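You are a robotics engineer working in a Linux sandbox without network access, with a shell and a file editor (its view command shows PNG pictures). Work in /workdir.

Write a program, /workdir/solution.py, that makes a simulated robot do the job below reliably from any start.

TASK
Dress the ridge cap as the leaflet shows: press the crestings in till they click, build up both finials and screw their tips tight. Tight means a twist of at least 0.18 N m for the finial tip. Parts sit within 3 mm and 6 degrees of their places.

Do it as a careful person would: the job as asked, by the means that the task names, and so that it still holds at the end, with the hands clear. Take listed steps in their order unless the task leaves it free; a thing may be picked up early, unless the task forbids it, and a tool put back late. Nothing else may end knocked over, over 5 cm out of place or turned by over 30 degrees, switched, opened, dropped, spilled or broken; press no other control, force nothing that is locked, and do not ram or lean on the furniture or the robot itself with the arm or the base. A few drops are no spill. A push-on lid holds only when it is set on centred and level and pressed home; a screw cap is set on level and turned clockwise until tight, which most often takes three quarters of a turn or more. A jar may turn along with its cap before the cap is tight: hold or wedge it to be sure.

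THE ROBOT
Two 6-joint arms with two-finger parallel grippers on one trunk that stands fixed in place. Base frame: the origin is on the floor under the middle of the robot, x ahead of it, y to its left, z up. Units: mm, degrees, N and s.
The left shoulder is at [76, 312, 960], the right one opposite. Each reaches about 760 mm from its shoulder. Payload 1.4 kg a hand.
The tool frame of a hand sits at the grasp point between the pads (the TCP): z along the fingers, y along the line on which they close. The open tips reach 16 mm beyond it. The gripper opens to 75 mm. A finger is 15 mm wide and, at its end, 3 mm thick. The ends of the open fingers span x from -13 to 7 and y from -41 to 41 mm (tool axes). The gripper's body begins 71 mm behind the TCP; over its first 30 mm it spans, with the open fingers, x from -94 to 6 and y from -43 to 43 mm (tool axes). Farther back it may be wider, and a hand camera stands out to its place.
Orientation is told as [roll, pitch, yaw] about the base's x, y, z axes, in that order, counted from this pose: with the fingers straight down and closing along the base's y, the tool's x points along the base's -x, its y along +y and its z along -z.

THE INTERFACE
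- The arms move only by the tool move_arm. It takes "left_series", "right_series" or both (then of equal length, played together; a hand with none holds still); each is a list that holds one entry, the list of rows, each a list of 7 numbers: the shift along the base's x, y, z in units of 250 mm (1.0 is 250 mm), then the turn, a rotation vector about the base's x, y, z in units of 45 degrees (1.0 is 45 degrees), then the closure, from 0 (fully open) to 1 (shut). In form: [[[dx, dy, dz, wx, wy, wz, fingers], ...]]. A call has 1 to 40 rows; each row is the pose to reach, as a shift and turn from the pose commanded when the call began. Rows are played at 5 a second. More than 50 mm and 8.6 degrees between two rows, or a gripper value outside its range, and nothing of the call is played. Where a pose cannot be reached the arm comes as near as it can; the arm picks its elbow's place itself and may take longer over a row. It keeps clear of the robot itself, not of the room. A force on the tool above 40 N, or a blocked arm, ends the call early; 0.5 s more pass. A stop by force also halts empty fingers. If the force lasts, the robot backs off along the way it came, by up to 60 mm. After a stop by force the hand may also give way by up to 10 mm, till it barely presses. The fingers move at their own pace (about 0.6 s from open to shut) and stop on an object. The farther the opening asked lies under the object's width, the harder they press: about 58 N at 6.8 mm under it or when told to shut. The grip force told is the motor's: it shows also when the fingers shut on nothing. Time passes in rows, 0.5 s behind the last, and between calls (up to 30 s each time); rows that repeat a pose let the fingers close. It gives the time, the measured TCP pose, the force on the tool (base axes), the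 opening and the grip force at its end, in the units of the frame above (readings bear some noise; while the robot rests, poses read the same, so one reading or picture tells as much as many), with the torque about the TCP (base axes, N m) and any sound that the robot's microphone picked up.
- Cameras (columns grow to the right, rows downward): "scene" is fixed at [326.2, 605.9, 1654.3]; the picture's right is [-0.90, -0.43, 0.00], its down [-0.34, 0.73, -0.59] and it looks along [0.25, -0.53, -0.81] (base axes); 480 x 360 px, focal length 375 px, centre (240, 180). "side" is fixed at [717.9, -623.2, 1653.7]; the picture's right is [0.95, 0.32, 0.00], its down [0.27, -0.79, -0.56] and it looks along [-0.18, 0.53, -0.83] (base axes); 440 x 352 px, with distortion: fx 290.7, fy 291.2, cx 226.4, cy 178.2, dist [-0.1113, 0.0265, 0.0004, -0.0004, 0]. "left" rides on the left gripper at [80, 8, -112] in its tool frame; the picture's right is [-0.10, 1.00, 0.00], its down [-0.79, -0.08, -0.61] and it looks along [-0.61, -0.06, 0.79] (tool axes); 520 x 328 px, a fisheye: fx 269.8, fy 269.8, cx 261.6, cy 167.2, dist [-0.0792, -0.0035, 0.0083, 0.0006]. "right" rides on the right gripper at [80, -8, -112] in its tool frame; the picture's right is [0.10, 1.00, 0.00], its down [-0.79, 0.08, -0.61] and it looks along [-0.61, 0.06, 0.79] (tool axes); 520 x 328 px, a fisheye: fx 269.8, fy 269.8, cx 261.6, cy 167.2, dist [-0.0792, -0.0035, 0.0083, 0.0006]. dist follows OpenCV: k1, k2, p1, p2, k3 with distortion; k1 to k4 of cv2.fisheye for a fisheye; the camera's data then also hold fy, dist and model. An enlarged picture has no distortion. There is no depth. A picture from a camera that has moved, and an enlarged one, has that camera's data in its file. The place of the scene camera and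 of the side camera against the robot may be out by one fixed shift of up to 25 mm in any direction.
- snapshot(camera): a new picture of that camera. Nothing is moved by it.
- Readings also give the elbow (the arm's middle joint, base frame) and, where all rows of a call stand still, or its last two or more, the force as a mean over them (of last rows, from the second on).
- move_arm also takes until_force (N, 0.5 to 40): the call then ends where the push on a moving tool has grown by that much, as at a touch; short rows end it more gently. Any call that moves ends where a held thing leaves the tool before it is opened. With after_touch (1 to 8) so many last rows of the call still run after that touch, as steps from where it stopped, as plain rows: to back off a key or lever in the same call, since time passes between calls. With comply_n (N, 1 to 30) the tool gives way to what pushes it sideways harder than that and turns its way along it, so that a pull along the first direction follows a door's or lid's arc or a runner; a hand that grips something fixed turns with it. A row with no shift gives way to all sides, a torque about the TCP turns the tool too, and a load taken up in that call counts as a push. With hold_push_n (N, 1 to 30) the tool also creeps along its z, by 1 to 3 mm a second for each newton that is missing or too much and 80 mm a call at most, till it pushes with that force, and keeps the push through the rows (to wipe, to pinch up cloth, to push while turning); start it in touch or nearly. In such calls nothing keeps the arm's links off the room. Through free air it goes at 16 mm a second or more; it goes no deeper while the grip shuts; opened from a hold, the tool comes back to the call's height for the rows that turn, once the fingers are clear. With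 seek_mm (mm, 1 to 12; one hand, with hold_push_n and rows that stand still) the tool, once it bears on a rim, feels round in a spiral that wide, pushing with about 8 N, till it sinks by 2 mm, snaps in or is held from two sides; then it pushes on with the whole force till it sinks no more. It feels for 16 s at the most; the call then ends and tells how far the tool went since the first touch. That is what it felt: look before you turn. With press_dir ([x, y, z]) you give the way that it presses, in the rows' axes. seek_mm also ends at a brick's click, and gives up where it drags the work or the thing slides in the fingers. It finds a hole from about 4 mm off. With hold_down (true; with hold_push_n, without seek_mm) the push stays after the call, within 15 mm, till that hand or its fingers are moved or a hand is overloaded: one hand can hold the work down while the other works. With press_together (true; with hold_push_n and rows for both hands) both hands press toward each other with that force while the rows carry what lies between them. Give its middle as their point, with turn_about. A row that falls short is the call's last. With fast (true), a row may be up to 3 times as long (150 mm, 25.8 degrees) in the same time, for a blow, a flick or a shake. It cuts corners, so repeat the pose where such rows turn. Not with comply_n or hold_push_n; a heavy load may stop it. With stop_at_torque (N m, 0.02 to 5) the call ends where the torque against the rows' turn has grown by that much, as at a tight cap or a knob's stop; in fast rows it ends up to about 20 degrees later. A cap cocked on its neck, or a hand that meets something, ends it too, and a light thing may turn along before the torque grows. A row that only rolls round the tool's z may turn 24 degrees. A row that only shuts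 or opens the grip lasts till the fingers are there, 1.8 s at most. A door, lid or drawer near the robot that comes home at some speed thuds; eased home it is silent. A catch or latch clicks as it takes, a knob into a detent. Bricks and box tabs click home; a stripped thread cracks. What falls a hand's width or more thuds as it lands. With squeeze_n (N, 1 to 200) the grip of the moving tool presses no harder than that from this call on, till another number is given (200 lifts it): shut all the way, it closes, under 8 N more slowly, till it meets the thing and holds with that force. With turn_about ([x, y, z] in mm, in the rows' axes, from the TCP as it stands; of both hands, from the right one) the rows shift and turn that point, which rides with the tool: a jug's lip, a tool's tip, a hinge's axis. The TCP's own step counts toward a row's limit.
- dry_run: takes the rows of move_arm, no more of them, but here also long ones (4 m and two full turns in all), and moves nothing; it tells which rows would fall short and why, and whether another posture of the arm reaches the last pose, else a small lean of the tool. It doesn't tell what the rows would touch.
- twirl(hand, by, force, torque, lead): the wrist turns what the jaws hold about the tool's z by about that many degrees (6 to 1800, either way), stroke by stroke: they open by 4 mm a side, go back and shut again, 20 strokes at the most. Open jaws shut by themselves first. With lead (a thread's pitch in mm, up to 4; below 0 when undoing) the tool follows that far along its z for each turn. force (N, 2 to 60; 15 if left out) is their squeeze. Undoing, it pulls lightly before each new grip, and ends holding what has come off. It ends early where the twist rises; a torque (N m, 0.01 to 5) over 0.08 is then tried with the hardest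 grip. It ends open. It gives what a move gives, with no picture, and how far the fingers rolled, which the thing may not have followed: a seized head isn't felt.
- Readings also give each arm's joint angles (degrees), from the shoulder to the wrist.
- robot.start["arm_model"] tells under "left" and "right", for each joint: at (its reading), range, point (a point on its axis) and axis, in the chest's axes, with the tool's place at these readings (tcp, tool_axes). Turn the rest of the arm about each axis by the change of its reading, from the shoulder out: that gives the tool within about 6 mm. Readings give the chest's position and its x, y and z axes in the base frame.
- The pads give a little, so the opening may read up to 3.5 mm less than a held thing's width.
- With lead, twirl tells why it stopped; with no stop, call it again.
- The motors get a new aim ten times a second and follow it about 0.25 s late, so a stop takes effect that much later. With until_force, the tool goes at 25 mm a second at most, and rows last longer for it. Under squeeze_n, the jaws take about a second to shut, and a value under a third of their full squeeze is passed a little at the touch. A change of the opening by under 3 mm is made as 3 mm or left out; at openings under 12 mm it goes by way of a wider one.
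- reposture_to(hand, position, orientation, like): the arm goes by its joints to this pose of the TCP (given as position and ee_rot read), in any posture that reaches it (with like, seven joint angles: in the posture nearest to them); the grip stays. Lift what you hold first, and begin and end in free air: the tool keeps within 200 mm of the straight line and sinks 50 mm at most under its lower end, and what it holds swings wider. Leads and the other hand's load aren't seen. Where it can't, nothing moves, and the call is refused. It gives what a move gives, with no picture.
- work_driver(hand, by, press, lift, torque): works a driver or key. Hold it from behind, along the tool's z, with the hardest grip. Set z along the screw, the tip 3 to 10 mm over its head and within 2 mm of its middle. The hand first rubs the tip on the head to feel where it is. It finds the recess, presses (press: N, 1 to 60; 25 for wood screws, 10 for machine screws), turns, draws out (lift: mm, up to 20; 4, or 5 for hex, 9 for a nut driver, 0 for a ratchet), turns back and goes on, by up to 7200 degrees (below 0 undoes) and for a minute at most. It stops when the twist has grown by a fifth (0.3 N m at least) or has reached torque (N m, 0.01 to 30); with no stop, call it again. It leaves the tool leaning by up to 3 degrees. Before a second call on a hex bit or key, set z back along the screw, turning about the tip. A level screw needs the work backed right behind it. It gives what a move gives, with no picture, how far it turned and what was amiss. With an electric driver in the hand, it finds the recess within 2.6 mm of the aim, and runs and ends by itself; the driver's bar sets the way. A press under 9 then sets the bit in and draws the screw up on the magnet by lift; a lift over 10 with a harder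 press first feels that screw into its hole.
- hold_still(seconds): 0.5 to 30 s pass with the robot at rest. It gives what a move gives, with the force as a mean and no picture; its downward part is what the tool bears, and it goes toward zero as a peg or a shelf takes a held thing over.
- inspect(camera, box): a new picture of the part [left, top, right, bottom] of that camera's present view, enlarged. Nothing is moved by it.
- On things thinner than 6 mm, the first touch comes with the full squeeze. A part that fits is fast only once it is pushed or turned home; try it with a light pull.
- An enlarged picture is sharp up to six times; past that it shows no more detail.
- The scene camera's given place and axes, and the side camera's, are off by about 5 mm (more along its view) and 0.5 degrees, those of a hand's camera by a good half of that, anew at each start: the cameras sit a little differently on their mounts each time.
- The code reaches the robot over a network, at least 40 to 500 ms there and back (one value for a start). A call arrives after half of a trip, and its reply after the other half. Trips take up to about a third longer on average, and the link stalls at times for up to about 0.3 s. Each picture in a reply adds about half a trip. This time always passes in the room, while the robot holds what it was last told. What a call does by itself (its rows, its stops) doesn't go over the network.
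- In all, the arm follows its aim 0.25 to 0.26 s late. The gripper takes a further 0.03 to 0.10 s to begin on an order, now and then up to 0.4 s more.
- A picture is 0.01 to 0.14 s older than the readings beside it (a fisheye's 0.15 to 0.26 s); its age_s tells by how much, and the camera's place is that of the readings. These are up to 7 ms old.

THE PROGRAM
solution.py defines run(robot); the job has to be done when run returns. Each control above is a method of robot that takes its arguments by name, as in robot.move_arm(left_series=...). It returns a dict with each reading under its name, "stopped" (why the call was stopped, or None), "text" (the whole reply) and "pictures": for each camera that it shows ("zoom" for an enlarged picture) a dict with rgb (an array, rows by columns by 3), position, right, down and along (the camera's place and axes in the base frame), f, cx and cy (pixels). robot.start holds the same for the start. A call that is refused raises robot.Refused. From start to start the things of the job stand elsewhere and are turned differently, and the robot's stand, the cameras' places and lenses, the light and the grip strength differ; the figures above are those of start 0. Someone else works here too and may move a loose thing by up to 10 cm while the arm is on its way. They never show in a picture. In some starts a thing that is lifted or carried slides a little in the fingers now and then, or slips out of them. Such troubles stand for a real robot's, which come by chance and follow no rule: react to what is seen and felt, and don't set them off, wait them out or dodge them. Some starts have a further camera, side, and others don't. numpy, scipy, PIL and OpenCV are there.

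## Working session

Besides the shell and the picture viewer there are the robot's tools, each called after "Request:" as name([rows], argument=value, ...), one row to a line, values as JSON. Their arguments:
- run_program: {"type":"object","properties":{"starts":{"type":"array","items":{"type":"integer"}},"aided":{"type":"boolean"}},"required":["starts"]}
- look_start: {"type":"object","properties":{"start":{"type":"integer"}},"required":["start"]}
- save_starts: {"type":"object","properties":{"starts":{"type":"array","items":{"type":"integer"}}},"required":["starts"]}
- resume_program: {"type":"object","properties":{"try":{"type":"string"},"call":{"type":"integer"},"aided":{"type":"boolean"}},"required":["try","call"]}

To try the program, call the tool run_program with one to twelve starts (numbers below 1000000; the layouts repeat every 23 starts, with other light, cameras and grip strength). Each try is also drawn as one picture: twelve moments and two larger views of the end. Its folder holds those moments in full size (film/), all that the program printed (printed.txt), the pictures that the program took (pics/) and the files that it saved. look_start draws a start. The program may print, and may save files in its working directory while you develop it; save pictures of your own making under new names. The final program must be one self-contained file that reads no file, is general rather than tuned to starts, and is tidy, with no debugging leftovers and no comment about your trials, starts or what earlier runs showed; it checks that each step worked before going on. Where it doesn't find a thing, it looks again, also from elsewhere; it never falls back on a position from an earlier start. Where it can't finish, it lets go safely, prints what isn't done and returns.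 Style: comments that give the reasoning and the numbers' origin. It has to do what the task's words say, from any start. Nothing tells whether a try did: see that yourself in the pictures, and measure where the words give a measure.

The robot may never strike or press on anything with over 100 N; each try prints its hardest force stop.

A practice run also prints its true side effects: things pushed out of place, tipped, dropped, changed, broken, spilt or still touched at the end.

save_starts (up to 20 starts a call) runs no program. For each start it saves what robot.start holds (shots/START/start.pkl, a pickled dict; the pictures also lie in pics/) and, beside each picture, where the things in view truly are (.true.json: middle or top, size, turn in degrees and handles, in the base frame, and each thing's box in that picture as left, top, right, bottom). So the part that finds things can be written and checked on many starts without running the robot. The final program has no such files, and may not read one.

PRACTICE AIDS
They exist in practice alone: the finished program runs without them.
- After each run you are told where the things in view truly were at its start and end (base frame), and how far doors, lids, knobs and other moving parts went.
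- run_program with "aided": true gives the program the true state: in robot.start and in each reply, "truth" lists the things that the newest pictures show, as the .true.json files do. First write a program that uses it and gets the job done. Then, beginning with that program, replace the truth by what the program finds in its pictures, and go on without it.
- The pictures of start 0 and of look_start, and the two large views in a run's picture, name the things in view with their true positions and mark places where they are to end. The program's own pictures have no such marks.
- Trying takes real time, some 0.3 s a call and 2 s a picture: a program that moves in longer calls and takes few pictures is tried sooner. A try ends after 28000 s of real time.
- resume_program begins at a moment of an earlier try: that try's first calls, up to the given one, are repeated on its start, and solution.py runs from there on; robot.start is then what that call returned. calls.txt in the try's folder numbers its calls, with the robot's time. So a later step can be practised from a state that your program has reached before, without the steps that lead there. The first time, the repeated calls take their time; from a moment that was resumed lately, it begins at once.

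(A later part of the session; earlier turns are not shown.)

```bash
cd /workdir; ls; ls tools runs v | head -150; wc -l tools/*.py
```

```text
pics
runs
shots
solution.py
src
start0
tools
v
runs:
002_start0
003_start0
004_start0
005_start0
006_start0
006_start5
007_start0

tools:
ba.py
devbase.py
e1.py
geo.py
kin.py
mont.py
shapes0.py

v:
a.png
b.png
ba1.pkl
ba2.pkl
ba3.pkl
  114 tools/ba.py
   42 tools/devbase.py
   16 tools/e1.py
  136 tools/geo.py
   33 tools/kin.py
   17 tools/mont.py
   50 tools/shapes0.py
  408 total
```

```bash
cd /workdir; cat tools/devbase.py tools/kin.py tools/geo.py
```

```text
import numpy as np, pickle, time
from scipy.spatial.transform import Rotation as Rot
R0=np.diag([-1.,1,-1])
LOG=[]
def rpy2R(e): return Rot.from_euler('xyz',e,degrees=True).as_matrix()@R0
class Dev:
    def __init__(s,robot):
        s.r=robot; s.last=robot.start; s.n=0
        s.cmd={h:[np.array(s.last[h+'_position']),rpy2R(s.last[h+'_ee_rot']),0.] for h in ('left','right')}
        s.rec('start',robot.start)
    def rec(s,tag,r):
        d={k:v for k,v in r.items() if k!='pictures'}; d['tag']=tag
        d['pictures']=r.get('pictures',{}); d['cmd']={h:[np.copy(x) for x in v] for h,v in s.cmd.items()}
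        if 'left_position' in r: s.last=r
        d['state']={k:v for k,v in s.last.items() if k not in('pictures','truth','text','arm_model')}
        LOG.append(d); return r
    def go(s,h,p=None,e=None,g=None,step=40,hold=2,tag='',**kw):
        p0,Ra,g0=s.cmd[h]
        p=p0 if p is None else np.array(p,float); Rb=Ra if e is None else (rpy2R(e) if np.ndim(e)==1 else e); g=g0 if g is None else g
        w=Rot.from_matrix(Rb@Ra.T).as_rotvec(degrees=True)
        n=int(max(1,np.ceil(np.linalg.norm(p-p0)/step),np.ceil(np.linalg.norm(w)/8)))
        rows=[list((p-p0)*k/n/250)+list(w*k/n/45)+[g] for k in range(1,n+1)]
        rows+= [rows[-1]]*hold
        t=time.time()
        r=s.r.move_arm(**{h+'_series':[rows]},**kw)
        s.cmd[h]=[p,Rb,g]
        print(tag,h,'cmd',p.round(1),e if np.ndim(e)==1 else '','->',r[h+'_position'],r[h+'_ee_rot'],'F',r[h+'_contact_force'],'T',r[h+'_ft_torque'],'w',r[h+'_grip_width'],r[h+'_grasp_force'],'q',r[h+'_joint angles'],'t',r['t'],'stop',r['stopped'],list(r.get('pictures',{})),round(time.time()-t,1))
        return s.rec(tag,r)
    def snap(s,c,tag=''): return s.rec(tag,s.r.snapshot(camera=c))
    def zoom(s,c,box,tag=''): return s.rec(tag+':'+c,s.r.inspect(camera=c,box=[int(b) for b in box]))
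    def save(s): pickle.dump(LOG,open('log.pkl','wb'))
def proj(c,P):
    d=np.array(P,float)-c['position']; x,y,z=d@c['right'],d@c['down'],d@c['along']
    if c.get('model')=='fisheye':
        r=np.hypot(x,y); t=np.arctan2(r,z); k=c['dist']; td=t*(1+k[0]*t**2+k[1]*t**4+k[2]*t**6+k[3]*t**8); return np.array([c['cx']+c['f']*td*x/r,c['cy']+c['fy']*td*y/r]),np.linalg.norm(d)
    return np.array([c['cx']+c['f']*x/z,c['cy']+c['f']*y/z]),np.linalg.norm(d)
def look(d,cam,c,P,half,tag=''):
    uv,dist=proj(c,P); r=half*c['f']/dist
    H,W=c['rgb'].shape[:2]
    box=[max(0,uv[0]-r),max(0,uv[1]-r),min(W,uv[0]+r),min(H,uv[1]+r)]
    try: z=d.zoom(cam,box,tag); print(tag,np.round(box),z['text'],z['pictures']['zoom']['rgb'].shape,z['pictures']['zoom']['f'])
    except Exception as e: print(tag,e)
import numpy as np, pickle
from scipy.spatial.transform import Rotation as Rot
from scipy.optimize import least_squares
R0=np.diag([-1.,1,-1])
def rpy2R(e): return Rot.from_euler('xyz',e,degrees=True).as_matrix()@R0
def rot(a,deg):
    a=np.asarray(a,float); a=a/np.linalg.norm(a); t=np.radians(deg)
    K=np.array([[0,-a[2],a[1]],[a[2],0,-a[0]],[-a[1],a[0],0]])
    return np.eye(3)+np.sin(t)*K+(1-np.cos(t))*K@K
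J=[0,1,3,4,5,6]
class Kin:
    def __init__(s,start,h):
        m=start['arm_model'][h]; c=np.array(start['chest position']); c=np.array([0,0,960.])
        s.at=np.array(m['at'])[J]; s.rng=np.array(m['range'])[J]; s.pt=np.array(m['point'])[J]+c; s.ax=np.array(m['axis'])[J]
        s.tcp=np.array(m['tcp'])+c; s.R=np.array(m['tool_axes']).T
    def fk(s,q,full=False):
        R=np.eye(3); t=np.zeros(3); P=[];A=[]
        for i in range(6):
            P.append(R@s.pt[i]+t); A.append(R@s.ax[i])
            Ri=rot(s.ax[i],q[i]-s.at[i]); t=t+R@(s.pt[i]-Ri@s.pt[i]); R=R@Ri
        if full: return R@s.tcp+t, R@s.R, np.array(P), np.array(A)
        return R@s.tcp+t, R@s.R
    def ik(s,p,R,q0=None,m=0):
        q=np.array([0,45,60,60,90,0.]) if q0 is None else np.array(q0,float)
        for it in range(60):
            pp,RR,P,A=s.fk(q,True)
            e=np.r_[p-pp,200*Rot.from_matrix(R@RR.T).as_rotvec()]
            if np.linalg.norm(e)<0.05: break
            Jm=np.vstack([np.cross(A,pp-P).T,200*A.T])
            dq=np.degrees(np.linalg.solve(Jm.T@Jm+25*np.eye(6),Jm.T@e))
            dq*=min(1,20/np.abs(dq).max())
            q=np.clip(q+dq,s.rng[:,0]+m,s.rng[:,1]-m)
        return q,np.linalg.norm(e)
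import numpy as np, cv2
from scipy.spatial.transform import Rotation as Rot

def unit(v):
    v=np.asarray(v,float); return v/np.linalg.norm(v,axis=-1,keepdims=True)
def turn(w): return cv2.Rodrigues(np.radians(np.asarray(w,float)))[0]
def pose(p=(0,0,0),R=np.eye(3)):
    T=np.eye(4); T[:3,:3]=R; T[:3,3]=p; return T
def inv(T): return pose(-T[:3,:3].T@T[:3,3],T[:3,:3].T)
def apply(T,X): return np.asarray(X,float)@T[:3,:3].T+T[:3,3]
def standing(x,y,z,yaw=0): return pose((x,y,z),turn((0,0,yaw)))

def lathe(profile,n=32,a0=0,a1=360):
    """profile: (r,z) from bottom to top along the outside"""
    a=np.radians(np.linspace(a0,a1,n+1))[:n if a1-a0==360 else n+1]
    return loft([np.c_[r*np.cos(a),r*np.sin(a),np.full(len(a),z)] for r,z in profile])
def loft(rings):
    rings=np.array(rings,float); m,n=rings.shape[:2]
    i=np.arange(m*n).reshape(m,n); j=np.roll(i,-1,1)
    F=[np.stack([i[:-1],j[:-1],j[1:]],-1).reshape(-1,3),np.stack([i[:-1],j[1:],i[1:]],-1).reshape(-1,3),
       np.c_[np.full(n,m*n),j[0],i[0]],np.c_[np.full(n,m*n+1),i[-1],j[-1]]]
    return np.vstack([rings.reshape(-1,3),rings[0].mean(0),rings[-1].mean(0)]),np.vstack(F)
def plate(outline,t):
    """outline (x,z) counter-clockwise, star-shaped; thickness along y"""
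    o=np.array(outline,float)
    return loft([np.c_[o[:,0],np.full(len(o),y),o[:,1]] for y in (t/2,-t/2)])
def box(x0,x1,y0,y1,z0,z1):
    return loft([[(x0,y0,z),(x1,y0,z),(x1,y1,z),(x0,y1,z)] for z in (z0,z1)])
def hoop(x,z,r0,r1,t,n=24):
    V,F=lathe([(r0,-t/2),(r1,-t/2),(r1,t/2),(r0,t/2),(r0,-t/2)],n)
    F=F[:-2*n]; F=np.where(F>=4*n,F-4*n,F)
    return np.c_[V[:4*n,0]+x,-V[:4*n,2],V[:4*n,1]+z],F
def moved(piece,T): return apply(T,piece[0]),piece[1]

class Shape:
    def __init__(s,pieces,crease=28):
        o=np.cumsum([0]+[len(v) for v,f in pieces])
        s.V=np.vstack([v for v,f in pieces]); s.F=np.vstack([f+k for (v,f),k in zip(pieces,o)])
        t=s.V[s.F]; N=np.cross(t[:,1]-t[:,0],t[:,2]-t[:,0]); s.N=N/(np.linalg.norm(N,axis=1,keepdims=True)+1e-9)
        e=np.sort(np.stack([s.F,np.roll(s.F,-1,1)],-1).reshape(-1,2),1)
        k=np.lexsort(e.T); s.E=e[k[::2]]; s.EF=(k//3).reshape(-1,2)
        s.crease=(s.N[s.EF[:,0]]*s.N[s.EF[:,1]]).sum(1)<np.cos(np.radians(crease))
    def facing(s,eye): return ((eye-s.V[s.F[:,0]])*s.N).sum(1)>0

class View:
    def __init__(s,pic):
        s.rgb=pic['rgb']; s.h,s.w=s.rgb.shape[:2]
        U,_,Vt=np.linalg.svd(np.column_stack([pic['right'],pic['down'],pic['along']]))
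        s.T=pose(pic['position'],U@Vt)
        s.f=np.array([pic['f'],pic.get('fy',pic['f'])]); s.c=np.array([pic['cx'],pic['cy']])-0.5
        s.model=pic.get('model'); s.dist=pic.get('dist')
        s.img=cv2.GaussianBlur(np.sqrt(s.rgb.astype(np.float32)/255)*255,(0,0),0.8)
    def pixels(s,X):
        X=np.atleast_2d(X)
        if s.model=='fisheye':
            r=np.hypot(X[:,0],X[:,1])+1e-9; t=np.arctan2(r,X[:,2])
            m=X[:,:2]*(t*np.polyval(list(s.dist[::-1])+[1],t*t)/r)[:,None]
        else:
            m=X[:,:2]/np.maximum(X[:,2:],1e-3)
            if s.model:
                r2=(m*m).sum(1,keepdims=True); m=m*(1+s.dist[0]*r2+s.dist[1]*r2*r2)
        return m*s.f+s.c

def hidden(X,solids,slack=0.6):
    """X in camera frame; solids: (shape, pose in camera frame)"""
    out=np.zeros(len(X),bool); L=np.linalg.norm(X,axis=1); D=(X/L[:,None])
    for sh,T in solids:
        t=apply(T,sh.V)[sh.F[sh.facing(inv(T)[:3,3])]]
        if not len(t): continue
        C=np.cross(t,np.roll(t,-1,1)); det=(C[:,0]*t[:,2]).sum(1)
        a,b,c=(D@C[:,k].T for k in range(3))
        i,j=np.nonzero((a<=0)&(b<=0)&(c<=0))
        depth=det[j]/(a[i,j]+b[i,j]+c[i,j]-1e-12)
        out[i[(depth>0)&(depth<L[i]-slack)]]=True
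    return out

def contour(view,sh,T,others=(),spacing=5,margin=3):
    """samples of visible edges: edge index, fraction, is silhouette. T: object in camera frame"""
    fr=sh.facing(inv(T)[:3,3])[sh.EF]; sil=fr[:,0]!=fr[:,1]
    k=np.nonzero(sil|(sh.crease&fr[:,0]))[0]
    V=apply(T,sh.V); A,B=V[sh.E[k,0]],V[sh.E[k,1]]
    ln=np.linalg.norm(np.cross(unit(A),unit(B)),axis=1)*view.f[0]
    cum=np.r_[0,np.cumsum(ln)]; at=np.arange(spacing/2,cum[-1],spacing)
    i=np.searchsorted(cum,at)-1; t=(at-cum[i])/ln[i]; e=k[i]
    X=A[i]+(B[i]-A[i])*t[:,None]; uv=view.pixels(X)
    ok=(X[:,2]>20)&(uv>margin).all(1)&(uv<(view.w-1-margin,view.h-1-margin)).all(1)
    ok[ok]=~hidden(X[ok],[(sh,T)]+list(others))
    e,t,X,uv=e[ok],t[ok],X[ok],uv[ok]
    d=unit(view.pixels(X+0.01*(B-A)[i][ok])-uv) if ok.any() else np.zeros((0,2))
    n=np.c_[d[:,1],-d[:,0]]
    if ok.any():
        out=view.pixels(X+0.01*sh.N[sh.EF[e]].sum(1)@T[:3,:3].T)-uv
        n*=np.where((n*out).sum(1)<0,-1,1)[:,None]
    return e,t,uv,n,sil[e]

def edges_along(view,uv,n,reach):
    s=np.arange(-reach-2,reach+2.1); tg=np.c_[-n[:,1],n[:,0]]
    prof=0
    for o in (-2,0,2):
        P=(uv[:,None]+o*tg[:,None]+s[None,:,None]*n[:,None]).astype(np.float32)
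        prof=prof+cv2.remap(view.img,P[...,0],P[...,1],cv2.INTER_LINEAR,borderMode=cv2.BORDER_REPLICATE)/3
    g=np.linalg.norm(prof[:,2:]-prof[:,:-2],axis=2)/2/np.sqrt(3)
    l,m,r=g[:,:-2],g[:,1:-1],g[:,2:]; s=s[2:-2]
    peak=(m>=l)&(m>r)
    sc=np.where(peak,m/(m+2.5),0)*np.exp(-0.5*(s/(0.7*reach))**2)
    k=sc.argmax(1); i=np.arange(len(k))
    off=s[k]+0.5*(l[i,k]-r[i,k])/np.minimum(l[i,k]-2*m[i,k]+r[i,k],-1e-6)
    return np.clip(off,-reach,reach),np.where(peak[i,k],m[i,k],0)

def edge_maps(view,k):
    im=cv2.resize(view.img,None,fx=1/k,fy=1/k,interpolation=cv2.INTER_AREA).min(2)
    gx,gy=cv2.Sobel(im,cv2.CV_32F,1,0)/8,cv2.Sobel(im,cv2.CV_32F,0,1)/8; m=np.hypot(gx,gy)+1e-3
    a=np.arange(16)*np.pi/8
    return [m/(m+4)*np.maximum((gx*np.cos(t)+gy*np.sin(t))/m,0)**6 for t in a.astype(np.float32)]
def search(view,X,nr,sil,pivot,sig,n=20000,rng=np.random.default_rng(0)):
    """X camera frame; returns small motion (camera axes, about pivot)"""
    if len(X)>300: k=rng.choice(len(X),300,False); X,nr,sil=X[k],nr[k],sil[k]
    uv=view.pixels(X); A=[]
    for k in range(6):
        d=np.eye(3)[k%3]; A.append((view.pixels(X+0.01*(d if k<3 else np.cross(d,X-pivot)*np.pi/180))-uv)/0.01)
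    A=np.array(A); b=np.round(np.arctan2(nr[:,1],nr[:,0])/(np.pi/8)).astype(int)%16
    b=np.where(sil,(b+8)%16,16+b%8)
    pop=rng.normal(size=(n,6))*sig; spread=np.sqrt(((A*np.array(sig)[:,None,None])**2).sum((0,2)).mean())
    Hm=np.einsum('ink,jnk->ij',A,A)/len(X)
    for tol in np.geomspace(max(spread/7,1.5),1.2,4):
        k=max(1,tol/1.5); M=edge_maps(view,k)
        M=[cv2.GaussianBlur(cv2.dilate(m,np.ones((3,3))),(0,0),1) for m in M]; mean=sum(M)/16
        M=np.array([np.maximum(M[i],0.5*M[(i+8)%16]) for i in range(16)]+[0.7*np.maximum(M[i],M[i+8]) for i in range(8)])-mean
        M[:,[0,-1]]=0; M[:,:,[0,-1]]=0; h,w=M.shape[1:]
        L=np.linalg.cholesky(np.linalg.inv(Hm/tol**2+np.diag(4/np.square(sig))))
        for it in range(4):
            P=((pop@A.reshape(6,-1)).reshape(len(pop),-1,2)+uv+0.5).astype(np.float32)/k
            s=M[b,np.clip(P[...,1].astype(np.int32),0,h-1),np.clip(P[...,0].astype(np.int32),0,w-1)].mean(1)-0.004*((pop/sig)**2).sum(1)
            o=np.argsort(-s)[:100]; top=pop[o]; best=s[o[0]]
            pop=np.vstack([top,np.repeat(top,12,0)+rng.normal(size=(1200,6))@L.T*0.5])
    return top[0],best
```

```bash
cd /workdir; cat tools/shapes0.py tools/ba.py tools/e1.py
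```

```text
from geo import *
P0=dict(
 collar=dict(r=17,rc=13.5,z0=3,z1=9,h=12,rk=7.5),
 washer=dict(r=17,h=8,rk=7.5,c=0.8),
 pedestal=dict(r=24,z0=9,r1=16.5,z1=15,r2=12.5,z2=20,r3=11,z3=29,r4=14,z4=31,z5=34.5,r6=13,h=36,rk=7.5),
 globe=dict(r=23.6,h=44,zc=22,rk=7),
 tip=dict(r=14,z0=14,r1=9,z1=20,r2=11.5,z2=29,r3=3.5,z3=70,r4=5,z4=73,z5=76,r6=2.5,h=79),
 hood=dict(r=55,z0=4,rt=16,z1=42,rb=15,h=54,b=25,rk=6,wt=16),
 ring=dict(w=24,t=7,fh=6.5,zc=24,r0=11,r1=18,th=6),
 clover=dict(w=24,t=7,fh=6.5,sw=4.5,fw=12,fz=13,zs=33,x1=12,z1=33,z2=50.5,r0=5,r1=10.5,th=6),
 lily=dict(w=24,t=7,fh=6.5,sw=4.3,fw=12,fz=13,b0=27,b1=32,bw=11,bt=5,l0=4,lw=10.5,lz=54,lw1=9,lz1=43,lw2=8,lz2=66,lt=2.5,h=80,th=6),
 ridge=dict(half=155,wb=52,zb=4,ze=10,wt=13,zt=49,rod=180,rr=4,zr=176,zth0=158,zth1=166,rp=3.2,zp=172,re=2,pr=55,pc=180,sl=12.5,sw=4,pitch=50),
)
def bore(rk,h,rh=4.5): return [(rk,h),(rh,h-(rk-rh)),(rh,h-(rk-rh)-2)]
def build(kind,p):
    g=type('P',(),p)
    if kind=='collar': return [lathe([(g.rc,0),(g.r,g.z0),(g.r,g.z1),(g.rc,g.h)]+bore(g.rk,g.h))]
    if kind=='washer': return [lathe([(g.r-g.c,0),(g.r,g.c),(g.r,g.h-g.c),(g.r-g.c,g.h)]+bore(g.rk,g.h))]
    if kind=='pedestal': return [lathe([(g.r,0),(g.r,g.z0),(g.r1,g.z1),(g.r2,g.z2),(g.r3,g.z3),(g.r4,g.z4),(g.r4,g.z5),(g.r6,g.h)]+bore(g.rk,g.h))]
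    if kind=='globe':
        a=np.linspace(np.arcsin(-g.zc/g.r),np.arcsin((g.h-g.zc)/g.r),15)
        return [lathe([(g.r*np.cos(t),g.zc+g.r*np.sin(t)) for t in a]+bore(g.rk,g.h))]
    if kind=='tip': return [lathe([(g.r,0),(g.r,g.z0),(g.r1,g.z1),(g.r2,g.z2),(g.r3,g.z3),(g.r4,g.z4),(g.r4,g.z5),(g.r6,g.h)])]
    if kind=='hood':
        a=np.radians(np.linspace(-90,90,17))
        ring=lambda r,z: [(r*np.cos(t),r*np.sin(t),z) for t in a]+[(-g.b,r,z),(-g.b,-r,z)]
        return [loft([ring(g.r,0),ring(g.r,g.z0),ring(g.rt,g.z1)]),lathe([(g.rb,g.z1-1),(g.rb,g.h)]+bore(g.rk,g.h))]
    if kind in('ring','clover','lily'):
        out=[box(-g.w,g.w,-g.t,g.t,0,g.fh)]
        if kind=='ring': return out+[hoop(0,g.zc,g.r0,g.r1,g.th)]
        out+=[plate([(-g.fw,g.fh-.5),(g.fw,g.fh-.5),(g.sw,g.fz),(-g.sw,g.fz)],g.th)]
        if kind=='clover':
            return out+[box(-g.sw,g.sw,-g.th/2,g.th/2,g.fz-1,g.zs),hoop(g.x1,g.z1,g.r0,g.r1,g.th),hoop(-g.x1,g.z1,g.r0,g.r1,g.th),hoop(0,g.z2,g.r0,g.r1,g.th)]
        half=[(g.l0,g.b1-.5),(g.lw1,g.lz1),(g.lw,g.lz),(g.lw2,g.lz2),(g.lt,g.h)]
        return out+[box(-g.sw,g.sw,-g.th/2,g.th/2,g.fz-1,g.b0+1),box(-g.bw,g.bw,-g.bt,g.bt,g.b0,g.b1),plate(half+[(-x,z) for x,z in half[::-1]],g.th)]
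    if kind in('finger','finger2'):
        m=1 if kind=='finger' else -1
        secs=[(g.z4,g.a4,g.b4,g.t4),(g.z3,g.a3,g.b3,g.t3),(g.z2,g.a2,g.b2,g.t2),(g.z1,g.a1,g.b1,g.t1),(g.z0,g.a0,g.b0,g.t0)]
        return [loft([[(a,0,z),(b,0,z),(b,t,z),(a,t,z)] if m>0 else [(a,-t,z),(b,-t,z),(b,0,z),(a,0,z)] for z,a,b,t in secs])]
    if kind=='ridge':
        sec=[(-g.wb,g.zb),(g.wb,g.zb),(g.wb,g.ze),(g.wt,g.zt),(-g.wt,g.zt),(-g.wb,g.ze)]
        body=moved(plate(sec,2*g.half),standing(0,0,0,90))
        a=np.radians(np.linspace(-90,90,17)); o=[(g.pc+g.pr*np.cos(t),g.pr*np.sin(t)) for t in a]; o+=[(-x,-y) for x,y in o]
        out=[body,loft([[(x,y,z) for x,y in o] for z in (0,g.zb)])]
        for sx in (-1,1): out.append(moved(lathe([(g.rr,g.zb-1),(g.rr,g.zth1),(g.rp,g.zth1+.2),(g.rp,g.zp),(g.re,g.zr)],16),standing(sx*g.rod,0,0)))
        for k in range(6):
            x=(k-2.5)*g.pitch; out.append(box(x-g.sl,x+g.sl,-g.sw,g.sw,g.zt-1,g.zt+.01))
        return out

FING=dict(z0=16,a0=-3,b0=2,t0=2.5,z1=-10,a1=-18,b1=4,t1=7,z2=-30,a2=-34,b2=4,t2=18,z3=-50,a3=-62,b3=4,t3=28,z4=-62,a4=-90,b4=4,t4=30)
"""offline joint fit of camera drifts, object poses and shapes"""
from geo import *
import shapes0, pickle, copy
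def dT(x,c): # small motion about centre c
    R=turn(x[3:]); return pose(c+x[:3]-R@c,R)
class BA:
    def __init__(s,P): s.P=P; s.objs={}; s.views=[]; s.D={}; s.C={}; s.sh={}; s.extra={}; s.osig={}; s.o0={}
    def shapes(s):
        s.sh={k:Shape(shapes0.build(k,p)) for k,p in s.P.items()}
    def Tco(s,v,o): return inv(v.T)@s.D[v.grp]@s.objs[o][1]
    def step(s,reach,free_shape={},free_obj=True,views=None,sig=None,free_D=True):
        s.shapes(); views=views or s.views
        idx={}; n=0
        for g in dict.fromkeys(v.grp for v in views): idx['D',g]=n; n+=6
        for o in s.objs: idx['o',o]=n; n+=6
        dV={}
        for k,names in free_shape.items():
            for a in names:
                idx['s',k,a]=n; n+=1; p=dict(s.P[k]); p[a]+=1e-3
                dV[k,a]=(np.vstack([v for v,f in shapes0.build(k,p)])-s.sh[k].V)/1e-3
        H=np.zeros((n,n)); b=np.zeros(n); stats=[]
        for v in views:
            sol={o:(s.sh[s.objs[o][0]],s.Tco(v,o)) for o in s.objs}
            v.res=[]
            for o,(sh,T) in sol.items():
                if getattr(v,'only',None) and o not in v.only: continue
                uv=v.pixels(apply(T,sh.V))
                if (uv.max(0)<0).any() or (uv.min(0)>(v.w,v.h)).any(): continue
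                e,t,uv,nr,sil=contour(v,sh,T,[x for k,x in sol.items() if k!=o]+getattr(v,'occ',[]))
                if len(e)<5: continue
                off,st=edges_along(v,uv,nr,reach)
                lerp=lambda V: V[sh.E[e,0]]*(1-t[:,None])+V[sh.E[e,1]]*t[:,None]
                Xo=lerp(sh.V); X=apply(T,Xo)
                G=np.stack([((v.pixels(X+0.01*np.eye(3)[k])-uv)*nr).sum(1)/0.01 for k in range(3)],1)
                Jm=np.zeros((len(e),n))
                Gs=G@v.T[:3,:3].T; Xs=apply(v.T,X); i=idx['D',v.grp]
                Jm[:,i:i+3]=Gs; Jm[:,i+3:i+6]=np.cross(Xs-s.C[v.grp],Gs)*np.pi/180
                Go=G@T[:3,:3]; i=idx['o',o]
                Jm[:,i:i+3]=Go; Jm[:,i+3:i+6]=np.cross(Xo,Go)*np.pi/180
                for (k,a),d in dV.items():
                    if k==s.objs[o][0]: Jm[:,idx['s',k,a]]=(lerp(d)*Go).sum(1)
                sg=sig or max(0.6,reach/4)
                w=np.clip((st-0.5)/3,0,1)/(1+(off/sg)**2)**2/sg**2*0.2
                H+=Jm.T@(Jm*w[:,None]); b+=Jm.T@(w*off)
                v.res.append((o,uv,nr,off,st))
        for k,i in idx.items():
            if k[0]=='D': H[i:i+6,i:i+6]+=np.eye(6)*(1e-2 if free_D else 1e9)
            elif k[0]=='o':
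                sg=np.array(s.osig.get(k[1],[.3,.3,.01,.01,.01,.3])) if free_obj else np.full(6,1e-4)
                E=inv(s.objs[k[1]][1])@s.o0[k[1]]; err=np.r_[E[:3,3],Rot.from_matrix(E[:3,:3]).as_rotvec(degrees=True)] if free_obj else 0
                H[i:i+6,i:i+6]+=np.diag(1/sg**2); b[i:i+6]+=err/sg**2
            else: H[i,i]+=1.
        x=np.linalg.solve(H,b)
        for k,i in idx.items():
            if k[0]=='D': s.D[k[1]]=dT(x[i:i+6],s.C[k[1]])@s.D[k[1]]
            elif k[0]=='o': s.objs[k[1]][1]=s.objs[k[1]][1]@dT(x[i:i+6],np.zeros(3))
            else: s.P[k[1]][k[2]]+=x[i]
    def draw(s,v,scale=1):
        s.step(3,views=[v],free_obj=False,free_D=False)
        im=cv2.resize(v.rgb[...,::-1].copy(),None,fx=scale,fy=scale,interpolation=cv2.INTER_CUBIC)
        for o,uv,nr,off,st in v.res:
            for p,a,b in zip(uv,off,st):
                cv2.circle(im,tuple(np.round(((p+.5)*scale-.5)*8).astype(int)),8,(0,200,0) if abs(a)<1 and b>1 else (0,0,255),-1,cv2.LINE_AA,3)
        cv2.putText(im,v.name,(3,12),0,.45,(0,255,255),1)
        return im
    def add(s,name,kind,T,sig=None):
        s.objs[name]=[kind,T]; s.o0[name]=T.copy()
        if sig is not None: s.osig[name]=sig
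    def coarse(s,v,only=None,rng=14):
        """slide the outline over the picture, and turn the drift about the camera to match"""
        s.shapes(); sol={o:(s.sh[s.objs[o][0]],s.Tco(v,o)) for o in s.objs}
        U=[];N=[]
        for o,(sh,T) in sol.items():
            if only and o not in only: continue
            e,t,uv,nr,sil=contour(v,sh,T,[x for k,x in sol.items() if k!=o]); U.append(uv);N.append(nr)
        U=np.vstack(U);N=np.vstack(N)
        k=max(1,v.f[0]/270); im=cv2.GaussianBlur(cv2.resize(v.img,None,fx=1/k,fy=1/k,interpolation=cv2.INTER_AREA).mean(2),(0,0),1)
        gx,gy=cv2.Sobel(im,cv2.CV_32F,1,0)/8,cv2.Sobel(im,cv2.CV_32F,0,1)/8; m=np.hypot(gx,gy)+3; gx/=m; gy/=m
        rng=int(rng*4.7); gx=np.pad(gx,rng+2);gy=np.pad(gy,rng+2); S=0
        for (x,y),(a,b) in zip((U/k).astype(int)+2,N): S=S+(a*gx[y:y+2*rng+1,x:x+2*rng+1]+b*gy[y:y+2*rng+1,x:x+2*rng+1])**2
        j,i=np.unravel_index(S.argmax(),S.shape); d=np.array([i-rng,j-rng])/270
        w=v.T[:3,:3]@np.degrees([-d[1],d[0],0])
        s.D[v.grp]=dT(np.r_[0,0,0,w],v.T[:3,3])@s.D[v.grp]
        return w
    def search(s,v,sig=(6,6,6,2.5,2.5,2.5),only=None):
        s.shapes(); sol={o:(s.sh[s.objs[o][0]],s.Tco(v,o)) for o in s.objs}; X=[];N=[];S=[]
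        for o,(sh,T) in sol.items():
            if only and o not in only: continue
            e,t,uv,nr,sil=contour(v,sh,T,[x for k,x in sol.items() if k!=o]+getattr(v,'occ',[]))
            X.append(apply(T,sh.V[sh.E[e,0]]*(1-t[:,None])+sh.V[sh.E[e,1]]*t[:,None]));N.append(nr);S.append(sil&('washer' not in o)&('fing' not in o))
        piv=apply(inv(v.T),s.C[v.grp])
        x,sc=search(v,np.vstack(X),np.vstack(N),np.concatenate(S),piv,np.array(sig))
        s.D[v.grp]=v.T@dT(x,piv)@inv(v.T)@s.D[v.grp]; return x,sc
def toolT(st,h): return pose(st[h+'_position'],Rot.from_euler('xyz',st[h+'_ee_rot'],degrees=True).as_matrix()@np.diag([-1.,1,-1]))
def finger_poses(w): return [pose((0,w/2,0)),pose((0,-w/2,0),np.diag([1.,-1,1]))]
def truth_objs(ba,things):
    for t in things:
        kind=t['name'].split()[0 if 'crest' in t['name'] else 1]; x,y,z=t['centre']; yaw=t['yaw']; z=t['foot_top_z'][0]
        name=kind+('L' if y>-50 else 'R')
        if kind=='hood': T=standing(x,y,z,yaw)@standing(-15,0,0)
        elif 'crest' in t['name']: T=standing(x,y,z+14,yaw)
        else: T=standing(x,y,z,yaw)
        ba.add(name,kind,T,[.3,.3,1,.01,.01,.3] if 'crest' in t['name'] else None)
def load(ba,run):
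    L=pickle.load(open(run+'/log.pkl','rb')); g=0
    for i,d in enumerate(L):
        if 'right_position' in d: g=i
        for c,pic in d['pictures'].items():
            cam=c if c!='zoom' else d['tag'].split(':')[-1]
            v=View(pic); v.cam=cam; v.zoom=c=='zoom'; v.state=d['state']; v.cmd=d['cmd']; v.name=f"{run[5:8]}.{i} {d['tag']} {c}"
            v.grp=(run,cam) if cam in('scene','side') else (run,cam,g)
            ba.D.setdefault(v.grp,np.eye(4)); ba.C[v.grp]=np.array(d['state'][cam+'_position']) if cam in('left','right') else np.array([600,0,780.])
            ba.views.append(v)
    return L
def run(robot):
    d=Dev(robot); h='right'; K=Kin(robot.start,h)
    d.go(h,[640,-560,900],[0,-45,-20],g=1)
    d.go(h,[600,-560,790],[0,-45,-20],g=1)
    def show(r):
        q,e=K.ik(np.array(r[h+'_position']),rpy2R(r[h+'_ee_rot']),np.array(r[h+'_joint angles'])[J]); qc,e=K.ik(d.cmd[h][0],d.cmd[h][1],q)
        p,R,P,A=K.fk(q,True); tau=np.cross(A,p-P)@np.array(r.get(h+'_mean force',r[h+'_contact_force']))/1000+A@np.array(r[h+'_ft_torque'])
        print('    dq',(qc-q).round(2),'tau',tau.round(2))
    for z in (770,760,750,740,730,720,700,680,660,640,680,720,760,790):
        show(d.go(h,[600,-560,z],step=10,hold=4))
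    r=robot.move_arm(right_series=[[[0,0,-k*5/250,0,0,0,1] for k in range(1,20)]],until_force=5); print(r['text'])
    r=robot.move_arm(right_series=[[[0,0,0,0,0,0,1]]*4]); print(r[h+'_position'],r[h+'_contact_force'])
    r=robot.move_arm(right_series=[[[0,0,0,0,0,0,1]]*20],hold_push_n=20,press_dir=[0,0,-1]); print(r['text'])
    r=robot.move_arm(right_series=[[[0,0,0,0,0,0,1]]*4]); print(r[h+'_position'],r[h+'_contact_force'])
    r=robot.move_arm(right_series=[[[0,0,.16,0,0,0,1]]*4]); print(r[h+'_position'],r[h+'_ee_rot'],r[h+'_contact_force'])
    d.save()
```

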